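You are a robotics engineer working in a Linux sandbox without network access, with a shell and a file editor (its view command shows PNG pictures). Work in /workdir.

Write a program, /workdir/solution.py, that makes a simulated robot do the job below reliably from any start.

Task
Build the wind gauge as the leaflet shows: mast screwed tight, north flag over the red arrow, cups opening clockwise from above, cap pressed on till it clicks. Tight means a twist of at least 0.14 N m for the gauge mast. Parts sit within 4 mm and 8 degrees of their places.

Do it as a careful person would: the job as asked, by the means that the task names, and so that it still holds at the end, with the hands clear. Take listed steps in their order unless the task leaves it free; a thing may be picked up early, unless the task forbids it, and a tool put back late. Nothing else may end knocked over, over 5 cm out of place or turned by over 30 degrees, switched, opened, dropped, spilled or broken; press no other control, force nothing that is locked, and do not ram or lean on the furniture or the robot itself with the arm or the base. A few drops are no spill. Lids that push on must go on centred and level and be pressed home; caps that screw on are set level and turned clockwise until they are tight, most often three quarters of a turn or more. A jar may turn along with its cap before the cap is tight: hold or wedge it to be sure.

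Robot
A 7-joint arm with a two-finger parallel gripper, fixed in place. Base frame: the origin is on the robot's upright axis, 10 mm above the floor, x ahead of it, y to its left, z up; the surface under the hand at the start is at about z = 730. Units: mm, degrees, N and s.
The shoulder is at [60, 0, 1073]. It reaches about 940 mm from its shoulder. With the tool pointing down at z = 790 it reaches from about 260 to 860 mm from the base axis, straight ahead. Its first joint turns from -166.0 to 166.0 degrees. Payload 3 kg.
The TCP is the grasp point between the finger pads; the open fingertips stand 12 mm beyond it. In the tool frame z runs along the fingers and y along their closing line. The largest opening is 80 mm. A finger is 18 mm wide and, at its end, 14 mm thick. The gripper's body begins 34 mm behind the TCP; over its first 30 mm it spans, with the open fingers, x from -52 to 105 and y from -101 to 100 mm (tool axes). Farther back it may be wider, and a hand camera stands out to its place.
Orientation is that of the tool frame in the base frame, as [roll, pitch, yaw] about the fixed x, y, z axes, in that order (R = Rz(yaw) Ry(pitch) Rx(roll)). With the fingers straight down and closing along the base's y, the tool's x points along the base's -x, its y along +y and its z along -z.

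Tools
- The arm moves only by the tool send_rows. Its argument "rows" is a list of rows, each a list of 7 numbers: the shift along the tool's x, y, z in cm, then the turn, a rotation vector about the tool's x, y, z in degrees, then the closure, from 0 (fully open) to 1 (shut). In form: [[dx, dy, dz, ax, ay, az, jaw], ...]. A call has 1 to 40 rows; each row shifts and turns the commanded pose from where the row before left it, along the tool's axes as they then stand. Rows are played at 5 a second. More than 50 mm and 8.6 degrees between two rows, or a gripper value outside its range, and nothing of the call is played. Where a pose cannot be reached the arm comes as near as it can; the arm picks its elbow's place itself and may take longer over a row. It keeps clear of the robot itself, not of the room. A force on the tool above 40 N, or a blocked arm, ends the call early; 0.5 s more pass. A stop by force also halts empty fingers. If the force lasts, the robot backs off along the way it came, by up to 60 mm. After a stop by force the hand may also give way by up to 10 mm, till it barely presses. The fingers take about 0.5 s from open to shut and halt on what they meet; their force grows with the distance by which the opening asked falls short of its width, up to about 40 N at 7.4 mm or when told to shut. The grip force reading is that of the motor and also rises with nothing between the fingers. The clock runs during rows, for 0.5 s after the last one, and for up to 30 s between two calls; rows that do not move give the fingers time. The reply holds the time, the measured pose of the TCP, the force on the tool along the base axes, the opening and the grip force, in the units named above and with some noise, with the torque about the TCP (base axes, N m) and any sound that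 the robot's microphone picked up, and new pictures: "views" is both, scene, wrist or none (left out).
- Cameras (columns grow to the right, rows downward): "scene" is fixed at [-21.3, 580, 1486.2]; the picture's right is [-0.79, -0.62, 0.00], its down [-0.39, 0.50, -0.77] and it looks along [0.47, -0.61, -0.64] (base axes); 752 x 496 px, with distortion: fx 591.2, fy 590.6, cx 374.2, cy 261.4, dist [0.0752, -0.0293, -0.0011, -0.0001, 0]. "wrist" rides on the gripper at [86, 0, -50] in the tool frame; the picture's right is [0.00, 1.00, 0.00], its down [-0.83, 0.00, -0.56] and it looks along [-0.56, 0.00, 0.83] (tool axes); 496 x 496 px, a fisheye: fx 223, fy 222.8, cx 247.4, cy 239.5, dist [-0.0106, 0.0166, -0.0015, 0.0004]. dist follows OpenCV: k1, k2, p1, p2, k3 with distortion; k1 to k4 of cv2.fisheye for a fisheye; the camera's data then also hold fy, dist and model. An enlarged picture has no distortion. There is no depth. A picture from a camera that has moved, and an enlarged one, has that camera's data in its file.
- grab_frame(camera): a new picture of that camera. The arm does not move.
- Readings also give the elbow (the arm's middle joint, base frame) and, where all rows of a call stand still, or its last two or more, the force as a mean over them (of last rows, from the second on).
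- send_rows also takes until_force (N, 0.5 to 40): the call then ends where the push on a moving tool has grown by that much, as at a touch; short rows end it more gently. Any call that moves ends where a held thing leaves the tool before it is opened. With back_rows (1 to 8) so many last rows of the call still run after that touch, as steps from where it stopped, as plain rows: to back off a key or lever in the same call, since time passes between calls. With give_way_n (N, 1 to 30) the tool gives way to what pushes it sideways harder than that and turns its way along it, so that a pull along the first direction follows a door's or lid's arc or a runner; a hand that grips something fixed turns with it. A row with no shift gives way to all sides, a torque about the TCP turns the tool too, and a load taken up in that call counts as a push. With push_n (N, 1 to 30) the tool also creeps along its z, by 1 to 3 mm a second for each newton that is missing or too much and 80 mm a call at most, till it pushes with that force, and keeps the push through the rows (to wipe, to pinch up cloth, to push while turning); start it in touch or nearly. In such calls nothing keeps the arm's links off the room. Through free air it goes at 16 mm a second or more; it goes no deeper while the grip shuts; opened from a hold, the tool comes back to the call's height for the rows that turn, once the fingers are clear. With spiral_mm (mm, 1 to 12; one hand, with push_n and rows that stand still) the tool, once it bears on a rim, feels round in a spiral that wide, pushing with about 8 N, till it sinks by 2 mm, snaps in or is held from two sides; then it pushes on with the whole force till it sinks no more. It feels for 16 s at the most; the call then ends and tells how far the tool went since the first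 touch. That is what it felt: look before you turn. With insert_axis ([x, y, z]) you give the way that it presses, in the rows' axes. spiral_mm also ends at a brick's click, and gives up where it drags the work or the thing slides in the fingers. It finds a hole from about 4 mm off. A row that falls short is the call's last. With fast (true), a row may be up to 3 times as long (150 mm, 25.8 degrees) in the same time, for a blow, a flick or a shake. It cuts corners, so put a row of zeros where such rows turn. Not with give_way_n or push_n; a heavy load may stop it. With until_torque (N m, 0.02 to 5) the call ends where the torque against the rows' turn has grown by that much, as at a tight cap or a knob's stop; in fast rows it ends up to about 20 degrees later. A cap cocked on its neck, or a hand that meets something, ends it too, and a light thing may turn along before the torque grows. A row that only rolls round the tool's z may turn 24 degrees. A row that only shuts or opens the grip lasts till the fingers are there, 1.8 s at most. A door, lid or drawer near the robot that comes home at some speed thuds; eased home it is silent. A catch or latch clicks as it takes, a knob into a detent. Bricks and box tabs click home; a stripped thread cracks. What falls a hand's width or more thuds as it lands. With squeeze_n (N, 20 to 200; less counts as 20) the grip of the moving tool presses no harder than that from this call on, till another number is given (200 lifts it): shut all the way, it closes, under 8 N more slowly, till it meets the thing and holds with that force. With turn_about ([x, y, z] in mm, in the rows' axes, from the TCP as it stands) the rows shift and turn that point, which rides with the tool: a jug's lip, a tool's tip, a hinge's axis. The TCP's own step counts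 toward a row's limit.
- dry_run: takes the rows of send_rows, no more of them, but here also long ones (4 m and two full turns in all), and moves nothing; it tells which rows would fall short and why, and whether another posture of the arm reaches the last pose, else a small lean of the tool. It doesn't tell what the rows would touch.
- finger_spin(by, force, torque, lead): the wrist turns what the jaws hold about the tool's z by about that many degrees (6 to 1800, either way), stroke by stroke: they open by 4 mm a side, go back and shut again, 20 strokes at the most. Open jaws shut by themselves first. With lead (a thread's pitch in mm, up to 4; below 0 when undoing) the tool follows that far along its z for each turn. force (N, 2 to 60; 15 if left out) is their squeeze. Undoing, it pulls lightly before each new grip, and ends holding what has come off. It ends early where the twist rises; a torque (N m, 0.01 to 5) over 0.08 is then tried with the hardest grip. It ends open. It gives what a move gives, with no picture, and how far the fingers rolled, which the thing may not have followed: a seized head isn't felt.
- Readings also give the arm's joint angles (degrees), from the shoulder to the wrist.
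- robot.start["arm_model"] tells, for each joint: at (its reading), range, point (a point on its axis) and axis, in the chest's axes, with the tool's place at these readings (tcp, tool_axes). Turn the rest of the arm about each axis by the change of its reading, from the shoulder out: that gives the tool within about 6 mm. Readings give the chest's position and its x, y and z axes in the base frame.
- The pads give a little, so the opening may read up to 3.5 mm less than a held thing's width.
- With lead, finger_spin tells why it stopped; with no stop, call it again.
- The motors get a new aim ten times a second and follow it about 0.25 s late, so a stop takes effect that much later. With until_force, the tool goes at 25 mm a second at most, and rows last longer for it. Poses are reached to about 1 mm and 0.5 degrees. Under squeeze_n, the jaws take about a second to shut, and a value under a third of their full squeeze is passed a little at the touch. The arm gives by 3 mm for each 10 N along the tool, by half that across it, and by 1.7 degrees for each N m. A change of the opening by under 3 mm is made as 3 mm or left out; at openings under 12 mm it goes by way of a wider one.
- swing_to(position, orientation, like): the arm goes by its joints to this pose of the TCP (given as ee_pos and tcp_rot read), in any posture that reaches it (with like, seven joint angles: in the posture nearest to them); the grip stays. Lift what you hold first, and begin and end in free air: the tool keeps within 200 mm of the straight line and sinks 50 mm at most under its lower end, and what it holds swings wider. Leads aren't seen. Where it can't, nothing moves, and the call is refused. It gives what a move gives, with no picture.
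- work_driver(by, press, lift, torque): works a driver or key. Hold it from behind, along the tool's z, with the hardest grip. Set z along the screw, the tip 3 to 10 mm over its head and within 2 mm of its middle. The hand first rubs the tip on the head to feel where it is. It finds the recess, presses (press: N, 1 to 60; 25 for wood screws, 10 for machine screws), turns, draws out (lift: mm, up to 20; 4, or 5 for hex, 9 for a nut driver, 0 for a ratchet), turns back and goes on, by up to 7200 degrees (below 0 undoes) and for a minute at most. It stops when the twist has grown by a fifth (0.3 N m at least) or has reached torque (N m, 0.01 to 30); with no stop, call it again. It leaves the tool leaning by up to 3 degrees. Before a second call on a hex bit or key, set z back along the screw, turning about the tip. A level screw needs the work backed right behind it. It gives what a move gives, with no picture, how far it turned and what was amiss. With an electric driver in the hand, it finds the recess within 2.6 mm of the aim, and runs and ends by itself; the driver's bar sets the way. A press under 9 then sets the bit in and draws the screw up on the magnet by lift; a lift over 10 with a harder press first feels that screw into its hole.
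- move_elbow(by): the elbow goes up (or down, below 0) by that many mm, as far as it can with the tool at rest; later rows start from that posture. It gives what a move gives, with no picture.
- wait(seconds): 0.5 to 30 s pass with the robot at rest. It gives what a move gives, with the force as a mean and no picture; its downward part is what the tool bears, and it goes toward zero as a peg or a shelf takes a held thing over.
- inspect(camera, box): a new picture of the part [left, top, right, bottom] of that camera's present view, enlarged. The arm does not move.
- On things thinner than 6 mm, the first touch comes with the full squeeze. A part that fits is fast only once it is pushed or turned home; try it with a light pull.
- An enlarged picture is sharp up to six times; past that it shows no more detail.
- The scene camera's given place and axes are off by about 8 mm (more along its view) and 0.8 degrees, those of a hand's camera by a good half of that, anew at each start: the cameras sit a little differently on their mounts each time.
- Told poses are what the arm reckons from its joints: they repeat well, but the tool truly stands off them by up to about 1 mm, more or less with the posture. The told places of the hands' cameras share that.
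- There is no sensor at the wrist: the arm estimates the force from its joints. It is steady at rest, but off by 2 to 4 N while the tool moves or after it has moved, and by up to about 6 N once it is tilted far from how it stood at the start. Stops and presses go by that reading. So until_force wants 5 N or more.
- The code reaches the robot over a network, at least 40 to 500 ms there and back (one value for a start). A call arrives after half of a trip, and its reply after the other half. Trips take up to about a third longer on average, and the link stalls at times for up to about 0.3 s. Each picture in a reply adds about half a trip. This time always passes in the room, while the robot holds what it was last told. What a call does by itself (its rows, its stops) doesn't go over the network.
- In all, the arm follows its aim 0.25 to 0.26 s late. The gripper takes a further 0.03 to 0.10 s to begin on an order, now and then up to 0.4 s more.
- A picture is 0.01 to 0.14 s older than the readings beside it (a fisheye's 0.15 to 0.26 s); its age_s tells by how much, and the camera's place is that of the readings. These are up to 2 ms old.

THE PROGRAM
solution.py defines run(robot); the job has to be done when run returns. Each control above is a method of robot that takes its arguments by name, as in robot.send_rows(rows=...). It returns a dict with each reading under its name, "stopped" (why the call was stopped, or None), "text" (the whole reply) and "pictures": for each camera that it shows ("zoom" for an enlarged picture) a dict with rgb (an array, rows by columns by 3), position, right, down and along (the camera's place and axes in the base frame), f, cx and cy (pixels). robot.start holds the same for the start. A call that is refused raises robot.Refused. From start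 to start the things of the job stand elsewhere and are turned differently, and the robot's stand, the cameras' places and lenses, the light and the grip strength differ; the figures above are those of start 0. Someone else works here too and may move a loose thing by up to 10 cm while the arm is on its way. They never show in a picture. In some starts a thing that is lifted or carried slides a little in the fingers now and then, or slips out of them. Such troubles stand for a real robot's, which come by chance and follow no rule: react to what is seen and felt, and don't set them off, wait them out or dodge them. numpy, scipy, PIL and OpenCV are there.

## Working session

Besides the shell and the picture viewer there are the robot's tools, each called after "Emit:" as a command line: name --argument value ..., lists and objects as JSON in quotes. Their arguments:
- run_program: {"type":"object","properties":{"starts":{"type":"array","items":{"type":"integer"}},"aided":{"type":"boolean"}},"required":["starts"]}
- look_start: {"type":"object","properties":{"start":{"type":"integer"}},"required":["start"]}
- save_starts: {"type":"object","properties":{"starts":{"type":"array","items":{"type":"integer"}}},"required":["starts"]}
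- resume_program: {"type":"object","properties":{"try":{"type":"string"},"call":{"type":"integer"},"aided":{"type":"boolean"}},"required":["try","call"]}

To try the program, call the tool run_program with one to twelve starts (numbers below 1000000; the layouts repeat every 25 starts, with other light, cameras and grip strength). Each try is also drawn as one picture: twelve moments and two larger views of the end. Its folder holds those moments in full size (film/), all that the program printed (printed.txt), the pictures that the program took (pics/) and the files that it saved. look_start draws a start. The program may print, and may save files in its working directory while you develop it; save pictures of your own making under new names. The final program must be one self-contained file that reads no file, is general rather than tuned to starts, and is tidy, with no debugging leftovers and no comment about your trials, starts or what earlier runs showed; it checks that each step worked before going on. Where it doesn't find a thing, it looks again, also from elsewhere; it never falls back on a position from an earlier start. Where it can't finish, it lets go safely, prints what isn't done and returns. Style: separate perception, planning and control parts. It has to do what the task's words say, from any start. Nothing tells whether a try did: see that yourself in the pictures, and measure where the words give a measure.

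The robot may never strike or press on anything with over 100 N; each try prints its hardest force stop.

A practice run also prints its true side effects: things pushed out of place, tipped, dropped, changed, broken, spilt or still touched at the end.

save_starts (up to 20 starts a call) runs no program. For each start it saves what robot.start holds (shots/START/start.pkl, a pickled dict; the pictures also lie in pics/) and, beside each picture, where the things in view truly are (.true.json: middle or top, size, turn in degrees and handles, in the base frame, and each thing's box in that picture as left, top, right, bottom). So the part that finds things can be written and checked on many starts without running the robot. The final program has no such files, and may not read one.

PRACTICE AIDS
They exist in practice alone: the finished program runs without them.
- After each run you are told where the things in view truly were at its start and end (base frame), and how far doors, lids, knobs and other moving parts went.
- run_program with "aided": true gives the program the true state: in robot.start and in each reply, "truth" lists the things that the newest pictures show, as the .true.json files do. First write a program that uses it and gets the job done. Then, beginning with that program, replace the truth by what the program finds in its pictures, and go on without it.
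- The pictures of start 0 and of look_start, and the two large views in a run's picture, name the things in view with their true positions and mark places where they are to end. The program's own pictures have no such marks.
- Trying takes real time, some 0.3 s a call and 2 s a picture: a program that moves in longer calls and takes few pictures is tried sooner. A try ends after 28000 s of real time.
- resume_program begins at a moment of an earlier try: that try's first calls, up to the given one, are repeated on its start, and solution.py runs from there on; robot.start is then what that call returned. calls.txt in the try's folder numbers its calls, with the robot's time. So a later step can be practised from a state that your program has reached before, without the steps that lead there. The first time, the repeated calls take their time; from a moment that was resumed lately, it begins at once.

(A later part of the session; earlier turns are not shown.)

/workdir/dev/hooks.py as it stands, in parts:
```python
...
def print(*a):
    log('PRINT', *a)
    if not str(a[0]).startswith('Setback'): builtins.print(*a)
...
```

```bash
cd /workdir && cat src/54_handler.py src/46_leaflet.py
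```

```text
# =============================================================================
# Control: taking parts and putting them in place
# =============================================================================

def centred(held, hold):
    """A part's pose in the hand once the closing pads have squared it up."""
    frame = held @ hold.frame
    normal = frame[:3, 1] * np.sign(frame[1, 1])
    squared = from_vector(np.r_[0, 0, 0, np.degrees(np.cross(normal, (0, 1, 0)))]) @ pose(axes=frame[:3, :3])
    return shift(frame[0, 3], 0, frame[2, 3]) @ squared @ inverse(hold.frame)


def next_probe(misses):
    """Where to feel for a seat's mouth, counted from where it is seen, after these (spot, depth sunk) misses.

    A miss that sank deeper than others has stuck on the chamfer, so the mouth is next to it.
    """
    offsets = np.array(list(itertools.product(np.linspace(-4.5, 4.5, 31), repeat=2)))

    def chances(spots):
        return np.clip(1.8 - cdist(spots, offsets), 0, 0.9)

    belief = (2 + np.sum(offsets ** 2, axis=1)) ** -2
    for spot, sunk in misses:
        chance = chances([spot])[0]
        belief *= 1 - chance
        if sunk > min(other for _, other in misses) + 1.2:
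            belief *= 0.1 + (chance > 0)
    return offsets[np.argmax(chances(offsets) @ belief)]


class Handler:
    """The hand's skills."""
    MOST_PROBES = 13
    # By so many degrees the hand can turn about the mast, with its camera between two arms of the cross.
    STROKE = 28

    def __init__(self, mover, scout, planner):
        self.mover, self.scout, self.planner = mover, scout, planner
        self.arm, self.world = mover.arm, scout.world
        self.grip = self.taken_from = None

    @property
    def held_pose(self):
        return self.arm.tool @ self.mover.held

    @property
    def held_tip(self):
        """The point of the held part that goes into its seat first."""
        return apply(self.held_pose, (0, 0, self.mover.part.kind.shape.low[2]))

    def carry_out(self, transfer):
        self.pick(transfer)
        if transfer.goal.seat:
            self.insert(seat_goals(transfer.part.kind, [transfer.goal.seat]))
        else:
            self.park(parking_goals([transfer.goal.pose]))

    @contextlib.contextmanager
    def _attempt_at(self, tool):
        """After a setback at this pose of the tool, plans prefer other poses."""
        try:
            yield
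        except Setback:
            self.planner.shunned.append(tool)
            raise

    def pick(self, transfer):
        """Takes the part and lifts it clear."""
        arm, part, grip = self.arm, transfer.part, transfer.grip
        with self._attempt_at(part.pose @ grip.tool):
            arm.set_opening(grip.opening)
            self.mover.hover(transfer.way_in)
            self.scout.sight_from_above(part, (part.pose @ grip.tool)[:3, 3])
            self._lower_onto(part, part.pose @ grip.tool)
            self._shut_on(grip.hold)
            log("shut", arm.opening, grip.hold.width, to_vector(inverse(part.pose @ grip.tool) @ arm.tool))  # dev
            self.grip, self.taken_from, arm.sounds = grip, part.pose, ""
            if not self._holds():
                arm.set_opening(grip.opening)
                raise Setback(f"the jaws missed the {part.kind.name}")
            self.mover.part, self.mover.held = part, centred(inverse(arm.tool) @ part.pose, grip.hold)
            part.pose, part.seat, part.mounted = None, None, False
            if arm.nudge(30 * UP, force=15):
                raise Setback(f"the {part.kind.name} has not come up with the hand")
            self.check_hold()

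    def _lower_onto(self, part, tool):
        """Lowers the open hand to the grip; where the fingertips have to go down to the tray, until they touch it."""
        arm, out = self.arm, way_out(tool)
        is_low = Load(arm.opening).clearance(self.world.obstacles((part,)), shift(*-2 * out) @ tool, 1.0) < 0
        if not arm.feel(shift(*5 * out) @ tool):
            arm.nudge(tool[:3, 3] - 2.5 * is_low * out - arm.tool[:3, 3], speed=6, force=6)
        if (arm.tool[:3, 3] - tool[:3, 3]) @ out > 3:
            raise Knock(f"the fingers met something above the {part.kind.name}")

    def _shut_on(self, hold):
        """Shuts the jaws. In a rough hold a fingertip may ride up the part, so they go in steps and the hand gives way."""
        arm = self.arm
        for opening in np.arange(arm.opening - 4, 12, -4) if hold.is_rough else ():
            arm.set_opening(opening, hold.squeeze)
            log("step", opening, arm.opening, arm.force)  # dev
            if arm.force[2] > 9:
                arm.glide(shift(z=0.2 * arm.force[2]) @ arm.tool, speed=20)
            elif arm.opening > opening + 2:
                break
        arm.set_opening(0, hold.squeeze)

    def _holds(self):
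        hold = self.grip.hold
        return max(0 if hold.is_rough else hold.width - 4, 0.6) < self.arm.opening < hold.width + 2.5

    def check_hold(self):
        """Measures how the part lies in the hand, and returns the view in which it did."""
        arm, kind = self.arm, self.mover.part.kind
        arm.settle()
        if not self._holds():
            raise Setback(f"the {kind.name} has slipped")
        if self.grip.hold.is_rough:
            return None
        view = self.scout.picture(0.7 * self.held_pose[:3, 3] + 0.3 * arm.tool[:3, 3], 35 + 0.45 * np.linalg.norm(self.mover.held[:3, 3]))
        score, held = locate_held(kind, self.mover.held, arm.tool, view)
        show("held " + kind.name, [view], kind.shape, arm.tool @ held, score, to_vector(held @ inverse(self.mover.held)), arm.opening)  # dev
        if score < LIKELY - 0.1:
            raise Setback(f"the {kind.name} has turned in the fingers")
        self.mover.held = held
        return view

    def carry(self, goals):
        """Brings the held part over one of the goals, and returns that goal."""
        part = self.mover.part
        transfers = self.planner.placements(part, [replace(self.grip, tool=inverse(self.mover.held))], goals, margin=-2.2)
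        for transfer in transfers[:10]:
            way = self.planner.way_to_place(transfer)
            if way:
                with contextlib.suppress(NoWay), self._attempt_at(way.poses[-1]):
                    self.mover.hover(way)
                    return transfer.goal
        self.planner.shunned.append(self.taken_from @ self.grip.tool)
        raise Setback(f"the {part.kind.name} can't be brought to its place in this grip")

    def release(self):
        """Opens the jaws and draws the fingers off the part."""
        self.mover.part.pose = self.held_pose
        self.mover.part = self.mover.held = None
        self.arm.set_opening(max(release_opening(self.grip.hold), self.arm.opening + 6))
        self.arm.nudge(25 * way_out(self.arm.tool), force=12)

    def park(self, goals):
        """Lays the held part down on the tray."""
        goal = self.carry(goals)
        self.arm.nudge(goal.pose[:3, 3] - UP - self.held_pose[:3, 3], speed=12, force=6)
        self.release()

    def insert(self, goals):
        """Puts the held part into its seat, probing round the mouth where it doesn't go in at once."""
        part, goal, misses = self.mover.part, self.carry(goals), []
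        seat, depth = goal.seat, goal.lift - HEADROOM
        place = inverse(seat.pose) @ goal.pose
        with self._attempt_at(goal.pose @ inverse(self.mover.held)):
            for _ in range(self.MOST_PROBES):
                self.scout.sight_carrier(seat.carrier, self.check_hold())
                if gap(goal.pose, seat.pose @ place)[0] > 8:
                    goal = self.carry([replace(goal, pose=seat.pose @ place)])
                    self.scout.sight_carrier(seat.carrier, self.check_hold())
                mouth = seat.pose @ shift(*next_probe(misses), depth) @ place
                sunk = self._enter(mouth, depth)
                if self._is_caught(seat, depth, sunk, misses):
                    break
                misses.append((apply(inverse(seat.pose), self.held_tip)[:2], sunk))
                self.arm.nudge(UP * (mouth[2, 3] + HEADROOM - 2 - self.held_pose[2, 3]), force=15)
            else:
                raise Setback(f"the {part.kind.name} doesn't find its way in")
            self._slide_down(mouth @ shift(z=-depth), beyond=4 * (depth > seat.depth - 0.1))
        self.release()
        part.pose, part.seat = seat.pose @ shift(z=seat.proud), seat

    def _enter(self, mouth, depth):
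        """Lines the part up at the pose in which it meets the seat's mouth, and pushes; returns how far it went past it."""
        arm, kind = self.arm, self.mover.part.kind
        push = depth - 0.5 if kind.has_tenon else min(depth, 7)

        def way_to(height):
            return apply(mouth, (0, 0, height + kind.shape.low[2])) - self.held_tip

        if gap(mouth, self.held_pose)[1] > 0.8 and arm.feel(mouth @ shift(z=HEADROOM - 3) @ inverse(self.mover.held), speed=12):
            return 0.0
        for height in (6, 3):
            arm.nudge(way_to(height), speed=12)
        log("align", -way_to(0), gap(mouth, self.held_pose)[1], arm.force)  # dev
        arm.nudge(way_to(1) * (0.7, 0.7, 1), -(1 + push) * mouth[:3, 2], speed=5, force=7)
        log("enter", -way_to(0), arm.force, arm.stopped)  # dev
        return way_to(0)[2]

    def _is_caught(self, seat, depth, sunk, misses):
        """Whether the held part, which has sunk so far past the seat's mouth, is inside it.

        An arm that spins on the mast tips or turns aside under a tenon that misses its slot, so there it takes more proof.
        """
        if seat.carrier.kind not in SPINNERS:
            return sunk > max(min(depth / 2, 4.5), 2 + min((other for _, other in misses), default=0))
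        if sunk < 9:
            return False
        self.scout.sight_carrier(seat.carrier, self.check_hold())
        return np.all(np.abs(apply(inverse(seat.pose), self.held_tip)[:2]) < (6.5, 4))

    def _slide_down(self, target, beyond):
        """Lowers the part along what guides it, easing off any push from the side."""
        arm, axis = self.arm, target[:3, 2]

        def left():
            return (self.held_pose[:3, 3] - target[:3, 3]) @ axis

        for force in (10, 10, 20):
            stopped = False
            while left() > 5 and not stopped:
                ease = 0.1 * arm.force * (1, 1, 0) * (np.linalg.norm(arm.force[:2]) > 3)
                stopped = arm.nudge(ease - axis * min(left() - 3, 25), speed=20, force=force)
                log("down", (self.held_pose - target)[:3, 3], arm.force, arm.stopped)  # dev
            if left() <= 5:
                arm.nudge(-axis * (left() + beyond), speed=6, force=force)
                log("home", (self.held_pose - target)[:3, 3], arm.force, arm.stopped)  # dev
            if np.linalg.norm((self.held_pose - target)[:2, 3]) > 7:
                break
            if left() < 2.5 or not self._holds():
                return
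        raise Setback(f"the {self.mover.part.kind.name} sticks on its way down")

    def let_go(self):
        """After a setback: lays down what the hand still holds, or notes where it was lost."""
        arm, part = self.arm, self.mover.part
        if part is None:
            return
        arm.set_opening(0, self.grip.hold.squeeze)
        if arm.opening > 0.6:
            with contextlib.suppress(Setback):
                turns = [*self.planner.tray_rests(part.kind), pose(axes=self.taken_from[:3, :3])]
                poses = [T for rest in turns for T in self.planner.parking_poses(part, rest)] + [self.taken_from]
                return self.park(parking_goals(poses, np.linspace(0, 6, len(poses))))
            if self._holds():
                arm.nudge(UP * (self.world.tray[2, 3] - arm.tool[2, 3]), force=6)
        below = np.r_[self.held_pose[:2, 3], self.world.tray[2, 3]]
        self.release()
        part.pose = set_down(part.kind.shape, part.kind.rests[0], below)

    def _reach_for(self, ways, opening):
        """Brings the empty hand along the first of the ways up to its last leg, and returns the pose at its end."""
        for way in itertools.islice(ways, 5):
            with contextlib.suppress(NoWay):
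                self.arm.set_opening(opening)
                self.mover.hover(way)
                return way.poses[-1]
        raise NoWay("the hand has no way to the mast")

    def screw_tight(self, mast):
        """Spins the mast down its thread by the rod, then tightens it by the foot, where the pads have more leverage."""
        is_snug = self._spin_down(mast)
        mast.pose = mast.seat.pose
        self.scout.measure_carrier(mast.seat.carrier)
        if not is_snug and not (self.scout.measure(mast) and mast.seat.misfit(mast)[1] < 1.5):
            raise Setback("the mast doesn't go down its thread")
        self._tighten(mast)

    def _spin_down(self, mast):
        """Turns the rod clockwise; tells whether the end of the thread was felt twice running. A weak grip may slip before."""
        arm, stops = self.arm, 0
        tool = self._reach_for(self.planner.ways_from_above(mast.seat.pose @ shift(z=MAST_LENGTH - 12), 20), 20)
        with self._attempt_at(tool):
            self._lower_onto(mast, tool)
        for angle in (540, 540, 420, 150, 90, 90):
            arm.spin(by=angle, force=60, lead=THREAD_PITCH, torque=SNUG_TWIST)
            log("spin", arm.text.split("fingers rolled")[1], (arm.tool - tool)[:3, 3], angle_between(arm.tool[:3, 2], -UP))  # dev
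            stops = stops + 1 if "torque asked" in (arm.stopped or "") else 0
            if stops == 2:
                break
            drift = inverse(tool) @ arm.tool
            arm.feel(tool @ shift(z=drift[2, 3]) @ turn("z", heading(drift[:3, 0])))
        arm.nudge(35 * UP)
        return stops == 2

    def _tighten(self, mast):
        """Turns the foot clockwise in strokes that each go far past tight, so that the pads slip on it like a clutch."""
        arm, foot = self.arm, mast.seat.pose @ shift(z=MAST_FOOT - 12)
        tool = self._reach_for(self.planner.ways_from_aside(foot, 30, self.STROKE), 30)
        with self._attempt_at(tool):
            self._lower_onto(mast, tool)
            for _ in range(4):
                arm.set_opening(0, TIGHTENING_SQUEEZE)
                arm.settle()
                step = to_vector(inverse(arm.tool) @ foot @ turn("z", -1) @ inverse(foot) @ arm.tool)
                has_turned = 16 < arm.opening < 22 and not arm.play([step] * self.STROKE, until_force=15)
                log("stroke", has_turned, arm.opening, arm.force, arm.text.split("gripper_force")[1][:7], angle_between(arm.tool[:3, 2], -UP))  # dev
                arm.set_opening(30)
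                if not has_turned or arm.feel(tool):
                    raise Setback("the hand can't turn the mast's foot")

    def press_home(self, cap):
        """Presses on the cap with the shut fingers, ever harder, until it clicks."""
        arm = self.arm

        def has_clicked():
            return "snap" in arm.sounds or "click" in arm.sounds

        top = cap.seat.pose @ shift(z=cap.seat.misfit(cap)[1] + CAP_HEIGHT)
        tool = self._reach_for(self.planner.ways_from_above(top @ shift(z=FINGERTIP + 2), 0), 0)
        for force in (18, 27, 34):
            arm.nudge(tool[:3, 3] - 25 * UP - arm.tool[:3, 3], speed=5, force=force)
            log("press", (arm.tool - tool)[:3, 3], arm.sounds)  # dev
            if has_clicked():
                break
        arm.nudge(25 * UP)
        if not has_clicked():
            raise Setback("the cap doesn't click")
        cap.pose = cap.seat.pose


# =============================================================================
# Planning: the steps of the leaflet
# =============================================================================

class Assembly:
    """Which part goes where, in the leaflet's order.

    A lying flag has to be brought in from the side, past an empty arm of the cross. So the
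    south flag goes in last, from above, and is stood up in a holder while that can still be done.
    """

    def __init__(self, planner):
        self.planner, self.world = planner, planner.world
        base, cross, mast, boom, rotor = self.world.base, *map(self.world.part, (CROSS, MAST, BOOM, ROTOR))

        def on_mast(level, yaw=0.0, **more):
            return [Seat(mast, shift(z=level - SQUARE_TOP) @ turn("z", yaw), MAST_TOP - level, **more)]

        self.compass = {flag: slot(cross, -90 * k, CROSS_REACH) for k, flag in enumerate(FLAGS)}
        self.racks = [slot(holder) for holder in self.world.holders]
        vane_slots = [slot(boom, angle, reach) for angle in (0, 180) for reach in (BOOM_REACH, -BOOM_REACH)]
        self.stands = {**dict.fromkeys(FLAGS, list(self.compass.values())), POINTER: vane_slots, TAIL: vane_slots}
        seats = {CROSS: [Seat(base, shift(z=BOSS_TOP), SQUARE_TOP - BOSS_TOP, askew=1.6)],
                 MAST: [Seat(base, shift(z=SQUARE_TOP), STUD_TOP - SQUARE_TOP, (THREAD_LENGTH,), THREAD_LENGTH)],
                 **{flag: [self.compass[flag]] for flag in (NORTH, WEST, EAST, SOUTH)},
                 BEARING: on_mast(BEARING_LEVEL, drops=tuple(range(0, 49, 8))),
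                 BOOM: on_mast(BOOM_LEVEL),
                 POINTER: [vane_slots[2]],
                 TAIL: [vane_slots[0]],
                 SLEEVE: on_mast(SLEEVE_LEVEL, drops=(0, 6, 12, 20)),
                 ROTOR: on_mast(ROTOR_LEVEL, yaw=90),
                 CUP: [slot(rotor, angle, ROTOR_REACH) for angle in (0, 120, 240)],
                 CAP: on_mast(CAP_LEVEL, drops=(2, 4), proud=2)}
        self.cleared = set()
        self.steps = {part: seats[kind] for kind in seats for part in self.world.parts if part.kind is kind}

    def seats(self, part):
        """The seats that are left for this part."""
        taken = [other.seat for other in self.world.parts if other.mounted and other is not part]
        return [seat for seat in self.steps[part] if seat not in taken]

    def _roomy(self, part, seats):
        """Those of the seats in which the part would touch nothing else."""
        def room(seat):
            obstacles = self.world.obstacles(without=(part, seat.carrier))
            return min(obstacles.clearance(part.kind.shape, seat.pose @ shift(z=4) @ twin, 4) for twin in part.kind.twins())

        return [seat for seat in seats if room(seat) >= 4]

    def free_racks(self, part):
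        """The three free holders that are farthest from the other loose flags."""
        flags = [other.middle for other in self.world.loose_parts() if other.kind in FLAGS and other is not part]
        return sorted(self._roomy(part, self.racks),
                      key=lambda seat: -min((np.linalg.norm(seat.pose[:3, 3] - flag) for flag in flags), default=0))[:3]

    def _toward(self, part, seats):
        """The next transfer of the part toward one of the seats; on the way it may be stood in another slot."""
        stands = [seat for seat in self.stands.get(part.kind, ()) if seat not in (*seats, part.seat)]
        if part.kind.has_tenon and part.seat not in self.racks:
            stands += [seat for seat in self.racks if seat not in seats]
        return self.planner.toward(part, seat_goals(part.kind, seats) + seat_goals(part.kind, self._roomy(part, stands), cost=3.0))

    def next_transfer(self, part, seats):
        return self._toward(part, seats) or self.make_room(part, seats)

    def aside(self, part):
        """A transfer that takes the part out of the way. What stands in a holder only goes to another."""
        part.seat = part.seat or next((seat for seat in self.racks if seat.holds(part)), None)
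        return self.planner.aside(part, [seat for seat in self.free_racks(part) if seat is not part.seat])

    def make_room(self, part, seats):
        """The transfer that takes away the neighbour which is most in the part's way, or None. None is taken twice."""
        def hindrance(other):
            corners = apply(other.pose, other.kind.shape.corners)
            distances = cdist(corners[:, :2], [part.middle[:2], seats[0].pose[:2, 3]]).min(axis=1)
            return np.max(2 * (corners[:, 2] - self.world.tray[2, 3]) - distances)

        def blocks(other):
            with self.world.supposing(other):
                return self._toward(part, seats) is not None

        loose = [other for other in self.world.loose_parts() if other is not part and (other, part) not in self.cleared]
        loose = sorted(loose, key=hindrance, reverse=True)[:5]
        flags = [other for other in map(self.world.part, (EAST, WEST)) if other.mounted and part.kind in FLAGS]
        nearest = [other for other in loose[:2] if hindrance(other) > -60]
        return next(filter(None, map(self.aside, itertools.chain(filter(blocks, flags + loose), nearest))), None)

    def hemmed_in(self):
        """The parts that lie so near the base that the growing gauge would keep the hand from them."""
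        parts = []
        with self.world.supposing():
            for k, (part, seats) in enumerate(self.steps.items()):
                if part.pose is not None and np.linalg.norm((part.middle - self.world.base.middle)[:2]) < 330:
                    if len(self.planner.picks(part)) < 25:
                        parts.append(part)
                part.pose = seats[k % len(seats)].pose
        return parts
```

```bash
cd /workdir && cat src/42_world.py && cat dev/resume.py dev/mkres.py
```

```text
# =============================================================================
# Planning: what is where, and how near the hand comes to it
# =============================================================================

@functools.lru_cache(maxsize=None)
def hand_shape(opening):
    """The hand in the tool frame. All but the fingers are a few mm too large, to keep them farther from things."""
    h = opening / 2
    finger = [tapered((12, span(18), (h, h + 14)), (-6, span(18), (h, h + 15))),
              tapered((-6, span(18), (h + 3, h + 15)), (-23, span(21), (h + 10, h + 27)), (-36, span(21), (h + 10, h + 27)))]
    body = tapered((-33, span(35), span(204)), (-41, span(45), span(210)), (-100, span(68), span(210)), (-128, span(68), span(210)))
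    camera = box((64, 109), span(50), (-93, -30))
    bracket = tapered((-87, (25, 30), span(40)), (-100, (25, 85), span(40)), (-66, (80, 85), span(40)))
    connector = box((-54, -20), span(38), (-88, -45))
    wrist = lathe([(50, -108), (54, -250)], sides=12)
    pilot = box((-70, 70), (20, 92), (-155, -109))
    return Shape(finger + [piece.moved(turn("z", 180)) for piece in finger] + [body, camera, bracket, connector, wrist, pilot])


@functools.lru_cache(maxsize=None)
def hand_outline(opening):
    """What the wrist camera sees of the hand: the fingers and the body."""
    return Shape(hand_shape(opening).solids[:5])


def ring(radius, y):
    return [(x, y, z) for x, z, _ in circle(radius, 0, 12)]


# The arm's links about the wrist's bend, whose axis is y; z runs along the forearm or along the tool.
FOREARM = Shape([Solid(circle(56, -265, 12) + circle(56, -210, 12) + ring(50, 40) + ring(48, 110) + ring(35, 130)),
                 lathe([(60, -384), (56, -265)], sides=12)])
WRIST = Shape([Solid(ring(49, -45) + ring(49, 45) + [(x + 88, y, z) for x, y, z in circle(45, -82, 12) + circle(45, 51, 12)])])


@dataclass(eq=False)
class Part:
    """One of the kit's parts. Its pose is None while it is held or lost; it is mounted once it is where it belongs."""
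    kind: Kind
    pose: np.ndarray = None
    mounted: bool = False
    seat: object = None

    @property
    def middle(self):
        return apply(self.pose, self.kind.shape.middle)


@dataclass(eq=False)
class Seat:
    """A place on a carrier, into which a part slides from above by depth.

    It may be let go at any of the drops above the place, stands proud of it until it is fastened,
    and may sit askew by so many degrees.
    """
    carrier: Part
    place: np.ndarray
    depth: float
    drops: tuple = (0,)
    proud: float = 0.0
    askew: float = 7.0

    @property
    def pose(self):
        return self.carrier.pose @ self.place

    def misfit(self, part):
        """How far the part is from the place: sideways, upward, and in degrees. Parts that spin on the mast may point any way."""
        T = inverse(self.pose) @ part.pose
        if part.kind in SPINNERS or not part.kind.period:
            angle = angle_between(T[:3, 2], UP)
        else:
            angle = min(gap(T, twin)[1] for twin in part.kind.twins())
        return np.array([np.linalg.norm(T[:2, 3]), T[2, 3], angle])

    def aligned(self, part):
        """Of the part's poses that look alike, the one that is nearest to the place."""
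        return min((part.pose @ twin for twin in part.kind.twins()), key=lambda T: gap(T, self.pose)[1])

    def holds(self, part, loosely=False):
        sideways, upward, angle = self.misfit(part)
        return sideways < 3.5 and -3.5 < upward < 3 + loosely * self.proud and angle < self.askew


def slot(carrier, angle=0.0, reach=0.0):
    return Seat(carrier, turn("z", angle) @ shift(reach, 0, ARM_HEIGHT), TENON)


class World:
    """What is known of the bench. The tray's frame is where the base first stood."""

    def __init__(self, tray):
        self.base = Part(BASE, mounted=True)
        self.holders = [Part(HOLDER, mounted=True) for _ in HOLDERS]
        self.parts = [Part(kind) for kind in KINDS]
        self.leaflet = None
        self.lay_out(tray)

    def lay_out(self, tray):
        self.tray = self.base.pose = tray
        for holder, T in zip(self.holders, HOLDERS):
            holder.pose = tray @ T

    def part(self, kind):
        return next(part for part in self.parts if part.kind is kind)

    def loose_parts(self):
        return [part for part in self.parts if not part.mounted and part.pose is not None]

    def move(self, part, T):
        """Notes a part's new pose, and with it those of the parts that it carries."""
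        for other in self.parts:
            if other.seat and other.seat.carrier is part and other.pose is not None:
                self.move(other, T @ inverse(part.pose) @ other.pose)
        part.pose = T

    @contextlib.contextmanager
    def supposing(self, *lifted):
        """For the time of a plan, the world without these parts; all poses are put back afterwards."""
        poses = [part.pose for part in self.parts]
        for part in lifted:
            part.pose = None
        try:
            yield
        finally:
            for part, T in zip(self.parts, poses):
                part.pose = T

    def bodies(self, without=()):
        """The shape and pose of everything on the tray."""
        parts = [part for part in (self.base, *self.holders, *self.parts) if part.pose is not None and part not in without]
        return [(shape, self.tray @ T) for shape, T in FITTINGS] + [(part.kind.shape, part.pose) for part in parts]

    def obstacles(self, without=(), cluttered=False):
        leaflet = self.tray @ LEAFLET_NEAREST if self.leaflet is None else self.leaflet
        blocks = [block.moved(self.tray) for block in GROUND + KEEP_OUT + [CLUTTER] * cluttered]
        blocks += [BASE.shape.solids[0].moved(self.base.pose), LEAFLET_BULK.solids[0].moved(leaflet)]
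        clouds = [apply(T, shape.cloud) for shape, T in self.bodies(without)]
        return Obstacles(Shape(blocks), clouds + [apply(leaflet, LEAFLET_BULK.edge)])


class Obstacles:
    """Large convex blocks, and clouds of points for the small things."""

    def __init__(self, blocks, clouds):
        self.blocks, self.clouds = blocks, clouds
        self.lows = np.array([cloud.min(axis=0) for cloud in clouds])
        self.highs = np.array([cloud.max(axis=0) for cloud in clouds])

    def points_within(self, low, high):
        near = np.flatnonzero(np.all((self.lows < high) & (self.highs > low), axis=1))
        return np.concatenate([self.clouds[k] for k in near]) if len(near) else np.zeros((0, 3))

    def clearance(self, shape, T, enough):
        """How far the shape at this pose stays from everything, up to enough."""
        corners = apply(T, shape.corners)
        least = min(enough, self.blocks.distance(corners).min())
        points = self.points_within(corners.min(axis=0) - enough, corners.max(axis=0) + enough)
        local = T[:3, :3].T @ (points - T[:3, 3]).T
        near = np.all((local > shape.low[:, None] - enough) & (local < shape.high[:, None] + enough), axis=0)
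        return min(least, shape.distance(local[:, near].T).min()) if near.any() else least


def job_from(robot, run, call):
    """A job with the world as the given run had it last before this call."""
    import glob
    d = '/workdir/runs/' + run
    s = int(run.split('start')[1])
    w = _W
    job = Job.__new__(Job)
    arm = Arm(robot)
    cameras = Cameras.__new__(Cameras); cameras.robot, cameras.arm = robot, arm
    cameras.lenses = {c: robot.grab_frame(camera=c)['pictures'][c] for c in ('scene', 'wrist')}
    cameras.told_mount = inverse(arm.tool) @ camera_pose(cameras.lenses['wrist']); cameras.error = w['error']
    K = Kinematics.__new__(Kinematics); K.__dict__.update(w['kin'])
    job.world = W = World(w['tray']); W.base.pose = w['base']; W.leaflet = w['leaflet']
    router = Router(K, W)
    job.mover, job.planner = Mover(arm, router), Planner(router)
    job.assembly = Assembly(job.planner)
    job.scout = Scout(job.mover, cameras)
    job.handler = Handler(job.mover, job.scout, job.planner)
    for p, (T, m) in zip(W.parts, w['parts']): p.pose, p.mounted = T, m
    for p in W.parts:
        if p.pose is not None: p.seat = next((x for x in job.assembly.steps[p] + job.assembly.racks + list(job.assembly.compass.values()) if x.carrier.mounted and x.holds(p, True)), None)
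    return job
# mkres.py RUN CALL EXTRA.py : builds solution.py with the world of that moment embedded
exec(open('/workdir/dev/lib.py').read())
import base64,subprocess
run,call=sys.argv[1],int(sys.argv[2])
w=pickle.load(open([f for f in sorted(glob.glob(f'/workdir/runs/{run}/ov/w*.pkl')) if int(f[-8:-4])<=call][-1],'rb'))
v=pickle.load(open(f'/workdir/runs/{run}/ov/003.pkl','rb'))['views'][0];w['error']=inverse(v['told'])@v['camera']
def plain(x):
    if isinstance(x,np.ndarray): return 'np.array(%r)'%x.tolist()
    if isinstance(x,dict): return '{'+','.join('%r:%s'%(k,plain(v)) for k,v in x.items())+'}'
    if isinstance(x,(list,tuple)): return '['+','.join(map(plain,x))+']'
    return repr(x.item() if hasattr(x,'item') else x)
open('/tmp/extra.py','w').write('\n_W=%s\n_RUN=%r,%d\n'%(plain(w),run,call)+open('/workdir/dev/resume.py').read()+open(sys.argv[3]).read())
subprocess.run(['/workdir/dev/build.sh','/tmp/extra.py'])
```

```bash
cd /workdir && awk 'length>120 {print FILENAME":"FNR": "$0}' src/*.py | grep -v '# dev$' | cut -c1-190
```

```text
src/20_kit.py:60:     return Shape([lathe([(radius - 0.5, 0), (radius, 0.5), (radius, height - 0.5), (radius - 0.5, height)], paint)], marks, 1.5)
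src/20_kit.py:71:     return footed_shape([box(span(32), span(1.6), (8, 40), paint)], [Mark(letter, (0, 1, 0), outlined=False, depth=1.0)])
src/20_kit.py:101:     return np.array(list(itertools.product(*(np.arange(low, high + 0.01, 0.5 if xs[0] == xs[1] else 2) for low, high in (xs, zs)))))
src/20_kit.py:145:     edges = Hold(turn("z", 90), 32.0, patch((0, 0), (8, 40)), [(0, z, 0.5) for z in (13, 18, 24, 30, 35)], LIGHT_SQUEEZE)
src/20_kit.py:180: TAIL = vane_kind("vane tail", [(-12, 8), (45, 8), (55, 50), (15, 50), (-12, 22)], "orange", [(11, 23, 0)], (27, -65, -90))
src/20_kit.py:185:            round_holds(CUP_RADIUS, (-9.6, 6.1), [(-2, 0)], CUP_AXIS) + foot_holds(), (ON_SIDE, turn("x", -90), np.eye(4)))
src/20_kit.py:193: HOLDER = Kind("holder", Shape([box(span(18), span(12), (0, ARM_HEIGHT))], [Mark(rectangle(10.45, 4.45, ARM_HEIGHT), UP)], 1.5), 180)
src/30_views.py:193:     found = [edge_evidence(shape, fit_pose(shape, T, [view], (1.2,), ARM_ERROR) if len(views) > 1 else T, view) for view in views]
src/32_search.py:16: DULLED = {"green": ((46, 85), (0.24, 0.58), ANY), "yellow": ((36, 40), (0.74, 1), ANY), "purple": ((325, 365), (0.15, 0.45), ANY)}
src/32_search.py:117:         pixels, normals = edge_pixels(shape, T, view, thinned(np.flatnonzero((left ^ right) | (left & shape.edge_sharp)), 110))
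src/32_search.py:124:         """For each of some poses at one place: the (score, pose) on which the views agree best, within reach and at one of the rises."""
src/32_search.py:248:     """The likeliest (support, pose) entries for a part whose middle is within reach of a point over one of the spots."""
src/36_locate.py:46:     """Other poses with much the same outline: a cap upturned, or a cup spun about its axis where the views show its foot."""
src/36_locate.py:71:     """The best (support, pose) for a part: at one of the guessed poses if its support is enough, or else near one of the spots."""
src/36_locate.py:161:         guesses += template.slid([base @ shift(0, y, TABLE_LEVEL) @ turn("z", yaw) for yaw in range(-30, 31)], [view], 80)
src/36_locate.py:190:         merits = np.array([score - LIKELY for score, _ in fits]) * np.sqrt(extents / extents.max()) - [oddness(T) for _, T in fits]
src/40_arm.py:96:         return np.sum(np.maximum(1 - room / 25, 0) ** 2, axis=1) * 3 + (joints[:, 2] / 70) ** 2 + (joints[:, 4] / 150) ** 2
src/42_world.py:12:               tapered((-6, span(18), (h + 3, h + 15)), (-23, span(21), (h + 10, h + 27)), (-36, span(21), (h + 10, h + 27)))]
src/42_world.py:13:     body = tapered((-33, span(35), span(204)), (-41, span(45), span(210)), (-100, span(68), span(210)), (-128, span(68), span(210)))
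src/42_world.py:19:     return Shape(finger + [piece.moved(turn("z", 180)) for piece in finger] + [body, camera, bracket, connector, wrist, pilot])
src/42_world.py:35: WRIST = Shape([Solid(ring(49, -45) + ring(49, 45) + [(x + 88, y, z) for x, y, z in circle(45, -82, 12) + circle(45, 51, 12)])])
src/42_world.py:70:         """How far the part is from the place: sideways, upward, and in degrees. Parts that spin on the mast may point any way."""
src/42_world.py:133:         parts = [part for part in (self.base, *self.holders, *self.parts) if part.pose is not None and part not in without]
src/44_planner.py:50:         return obstacles.clearance(WRIST, wrist, obstacles.clearance(FOREARM, forearm, enough + ARM_MARGIN)) - ARM_MARGIN
src/44_planner.py:112:             if any(np.abs(nodes[a] - first).max() < 6 and np.abs(nodes[b] - last).max() < 15 for first, last in self.refused):
src/44_planner.py:123:             places = apply(inverse(self.world.tray), self.kinematics.chain(np.linspace(nodes[a], nodes[b], 7))[2][:, :3, 3])
src/44_planner.py:145:         options = [(cost + self.kinematics.strain(found[0])[0] + np.linalg.norm((found[0] - start) * JOINT_EFFORT) / 100, found[0])
src/44_planner.py:194:     return [Goal(shift(z=drop) @ T, 20, cost + drop / 3) for T, cost in zip(poses, costs) for drop in (0.6, 2, 4, 7, 11)]
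src/44_planner.py:230:                         grips.append(Grip(hold, inverse(T) @ clear, opening, cost + penalty + weakness + abs(lean) / 50 + overhang / 25))
src/44_planner.py:246:             tool = self._backed_off(tool, UP, opening, obstacles) if opening <= 80 and self.kinematics.may_reach(tool) else None
src/44_planner.py:318:         pairs = sorted((Transfer(part, grip, goal, grip.cost + goal.cost) for grip in grips for goal in goals), key=lambda t: t.cost)
src/44_planner.py:371:         tools = [tool for tool in tools if all(Load(opening).clearance(obstacles, step, 2.0) > 1.5 for step in arc(tool))]
src/44_planner.py:402:         return [set_down(part.kind.shape, turn("z", yaw) @ rest, spot) for spot in self.free_spots(part) for yaw in range(0, 360, 30)]
src/44_planner.py:450:         """The next transfer on the part's way to a goal, or None. Where no one grip does, it is first laid down elsewhere."""
src/46_leaflet.py:48:             return min(obstacles.clearance(part.kind.shape, seat.pose @ shift(z=4) @ twin, 4) for twin in part.kind.twins())
src/46_leaflet.py:63:         return self.planner.toward(part, seat_goals(part.kind, seats) + seat_goals(part.kind, self._roomy(part, stands), cost=3.0))
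src/50_control.py:72:         self._read(self.robot.swing_to(position=tool[:3, 3].tolist(), orientation=angles.tolist(), like=posture.tolist()))
src/50_control.py:130:         """Brings the hand into free air. Until a clear way shows, it feels its way up and then back to where it came from."""
src/52_scout.py:53:         """Lines of sight near the one that leans by pitch, toward a bearing counted from the arm's; with their costs."""
src/52_scout.py:67:             postures = self.router.viewpoints(point, distance * farther, sights, self.cameras.mount, self.arm.joints, self.mover.load)
src/52_scout.py:76:         """Views of a part at this pose from well apart, in which little hides it. A cup has to show which way it faces."""
src/52_scout.py:80:                   if np.linalg.norm((apply(P, other.middle) - point)[:2]) < 250 and apply(P, other.corners)[:, 2].max() > point[2] + 8]
src/52_scout.py:197:         """Measures a loose part from near by, again if the views were chosen for another pose; tells whether it is there."""
src/54_handler.py:100:         """Shuts the jaws. In a rough hold a fingertip may ride up the part, so they go in steps and the hand gives way."""
src/54_handler.py:123:         view = self.scout.picture(0.7 * self.held_pose[:3, 3] + 0.3 * arm.tool[:3, 3], 35 + 0.45 * np.linalg.norm(self.mover.held[:3, 3]))
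src/54_handler.py:134:         transfers = self.planner.placements(part, [replace(self.grip, tool=inverse(self.mover.held))], goals, margin=-2.2)
src/54_handler.py:181:         """Lines the part up at the pose in which it meets the seat's mouth, and pushes; returns how far it went past it."""
src/54_handler.py:188:         if gap(mouth, self.held_pose)[1] > 0.8 and arm.feel(mouth @ shift(z=HEADROOM - 3) @ inverse(self.mover.held), speed=12):
src/54_handler.py:200:         An arm that spins on the mast tips or turns aside under a tenon that misses its slot, so there it takes more proof.
src/54_handler.py:258:         """Spins the mast down its thread by the rod, then tightens it by the foot, where the pads have more leverage."""
src/54_handler.py:267:         """Turns the rod clockwise; tells whether the end of the thread was felt twice running. A weak grip may slip before."""
src/54_handler.py:284:         """Turns the foot clockwise in strokes that each go far past tight, so that the pads slip on it like a clutch."""
src/60_job.py:22:         """Repeats a step until it tells that it is done; tells whether it did. Knocks hint at a thing that was overlooked."""
src/60_job.py:105:         """Takes the leaflet's open steps in their order; tells whether all are done. A mishap may undo an earlier step."""
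```

```bash
cd /workdir && cp -r src old/src_029pre && cp solution.py /tmp/sol_before.py && cat > /tmp/wrap.py <<'EOF'
import glob,re,io,tokenize
def wrap(line):
    # find break candidates inside brackets
    stack=[];cands=[];i=0;q=None
    for i,c in enumerate(line):
        if q:
            if c==q:q=None
            continue
        if c in '"\'':q=c;continue
        if c in '([{':stack.append(i)
        elif c in ')]}':
            if stack:stack.pop()
        elif c==' ' and stack:
            rest=line[i+1:]
            w=None
            if rest.startswith('for '):w=0
            elif rest.startswith('if '):w=0.3
            elif line[i-1]==',':w=0.5
            elif rest.startswith('and '):w=0.6
            if w is not None:
                ind=stack[-1]+1
                if i<=120 and ind+len(rest)<=120: cands.append((len(stack)+w-i/400,i,ind))
    if not cands:return None
    _,i,ind=min(cands)
    return line[:i]+'\n'+' '*ind+line[i+1:]
for f in sorted(glob.glob('src/*.py')):
    out=[]
    for n,l in enumerate(open(f).read().split('\n')):
        if len(l)>120 and not l.endswith('# dev') and '"""' not in l and not l.strip().startswith('An arm'):
            w=wrap(l)
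            if w: print(w);l=w
            else: print('NOWRAP',f,n+1,l)
        out.append(l)
    open(f,'w').write('\n'.join(out))
EOF
python3 /tmp/wrap.py
```

```text
    return Shape([lathe([(radius - 0.5, 0), (radius, 0.5), (radius, height - 0.5), (radius - 0.5, height)], paint)],
                 marks, 1.5)
    return footed_shape([box(span(32), span(1.6), (8, 40), paint)],
                        [Mark(letter, (0, 1, 0), outlined=False, depth=1.0)])
    return np.array(list(itertools.product(*(np.arange(low, high + 0.01, 0.5 if xs[0] == xs[1] else 2)
                                             for low, high in (xs, zs)))))
    edges = Hold(turn("z", 90), 32.0, patch((0, 0), (8, 40)), [(0, z, 0.5) for z in (13, 18, 24, 30, 35)],
                 LIGHT_SQUEEZE)
TAIL = vane_kind("vane tail", [(-12, 8), (45, 8), (55, 50), (15, 50), (-12, 22)], "orange", [(11, 23, 0)],
                 (27, -65, -90))
           round_holds(CUP_RADIUS, (-9.6, 6.1), [(-2, 0)], CUP_AXIS) + foot_holds(), (ON_SIDE, turn("x", -90),
                                                                                      np.eye(4)))
HOLDER = Kind("holder", Shape([box(span(18), span(12), (0, ARM_HEIGHT))],
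                              [Mark(rectangle(10.45, 4.45, ARM_HEIGHT), UP)], 1.5), 180)
    found = [edge_evidence(shape, fit_pose(shape, T, [view], (1.2,), ARM_ERROR) if len(views) > 1 else T, view)
             for view in views]
DULLED = {"green": ((46, 85), (0.24, 0.58), ANY), "yellow": ((36, 40), (0.74, 1), ANY),
          "purple": ((325, 365), (0.15, 0.45), ANY)}
        pixels, normals = edge_pixels(shape, T, view,
                                      thinned(np.flatnonzero((left ^ right) | (left & shape.edge_sharp)), 110))
        guesses += template.slid([base @ shift(0, y, TABLE_LEVEL) @ turn("z", yaw) for yaw in range(-30, 31)], [view],
                                 80)
        merits = np.array([score - LIKELY for score, _ in fits]) * np.sqrt(extents / extents.max()) - [oddness(T)
                                                                                                       for _, T in fits]
        return np.sum(np.maximum(1 - room / 25, 0) ** 2,
                      axis=1) * 3 + (joints[:, 2] / 70) ** 2 + (joints[:, 4] / 150) ** 2
              tapered((-6, span(18), (h + 3, h + 15)), (-23, span(21), (h + 10, h + 27)),
                      (-36, span(21), (h + 10, h + 27)))]
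    body = tapered((-33, span(35), span(204)), (-41, span(45), span(210)), (-100, span(68), span(210)),
                   (-128, span(68), span(210)))
    return Shape(finger + [piece.moved(turn("z", 180))
                           for piece in finger] + [body, camera, bracket, connector, wrist, pilot])
WRIST = Shape([Solid(ring(49, -45) + ring(49, 45) + [(x + 88, y, z)
                                                     for x, y, z in circle(45, -82, 12) + circle(45, 51, 12)])])
        parts = [part
                 for part in (self.base, *self.holders, *self.parts) if part.pose is not None and part not in without]
        return obstacles.clearance(WRIST, wrist,
                                   obstacles.clearance(FOREARM, forearm, enough + ARM_MARGIN)) - ARM_MARGIN
            if any(np.abs(nodes[a] - first).max() < 6 and np.abs(nodes[b] - last).max() < 15
                   for first, last in self.refused):
            places = apply(inverse(self.world.tray),
                           self.kinematics.chain(np.linspace(nodes[a], nodes[b], 7))[2][:, :3, 3])
NOWRAP src/44_planner.py 145         options = [(cost + self.kinematics.strain(found[0])[0] + np.linalg.norm((found[0] - start) * JOINT_EFFORT) / 100, found[0])
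    return [Goal(shift(z=drop) @ T, 20, cost + drop / 3) for T, cost in zip(poses, costs)
            for drop in (0.6, 2, 4, 7, 11)]
                        grips.append(Grip(hold, inverse(T) @ clear, opening,
                                          cost + penalty + weakness + abs(lean) / 50 + overhang / 25))
            tool = self._backed_off(tool, UP, opening,
                                    obstacles) if opening <= 80 and self.kinematics.may_reach(tool) else None
        pairs = sorted((Transfer(part, grip, goal, grip.cost + goal.cost) for grip in grips for goal in goals),
                       key=lambda t: t.cost)
        tools = [tool
                 for tool in tools if all(Load(opening).clearance(obstacles, step, 2.0) > 1.5 for step in arc(tool))]
        return [set_down(part.kind.shape, turn("z", yaw) @ rest, spot) for spot in self.free_spots(part)
                for yaw in range(0, 360, 30)]
            return min(obstacles.clearance(part.kind.shape, seat.pose @ shift(z=4) @ twin, 4)
                       for twin in part.kind.twins())
        return self.planner.toward(part, seat_goals(part.kind, seats) + seat_goals(part.kind, self._roomy(part, stands),
                                                                                   cost=3.0))
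        self._read(self.robot.swing_to(position=tool[:3, 3].tolist(), orientation=angles.tolist(),
                                       like=posture.tolist()))
            postures = self.router.viewpoints(point, distance * farther, sights, self.cameras.mount, self.arm.joints,
                                              self.mover.load)
NOWRAP src/52_scout.py 80                   if np.linalg.norm((apply(P, other.middle) - point)[:2]) < 250 and apply(P, other.corners)[:, 2].max() > point[2] + 8]
        view = self.scout.picture(0.7 * self.held_pose[:3, 3] + 0.3 * arm.tool[:3, 3],
                                  35 + 0.45 * np.linalg.norm(self.mover.held[:3, 3]))
        transfers = self.planner.placements(part, [replace(self.grip, tool=inverse(self.mover.held))], goals,
                                            margin=-2.2)
        if gap(mouth, self.held_pose)[1] > 0.8 and arm.feel(mouth @ shift(z=HEADROOM - 3) @ inverse(self.mover.held),
                                                            speed=12):
```

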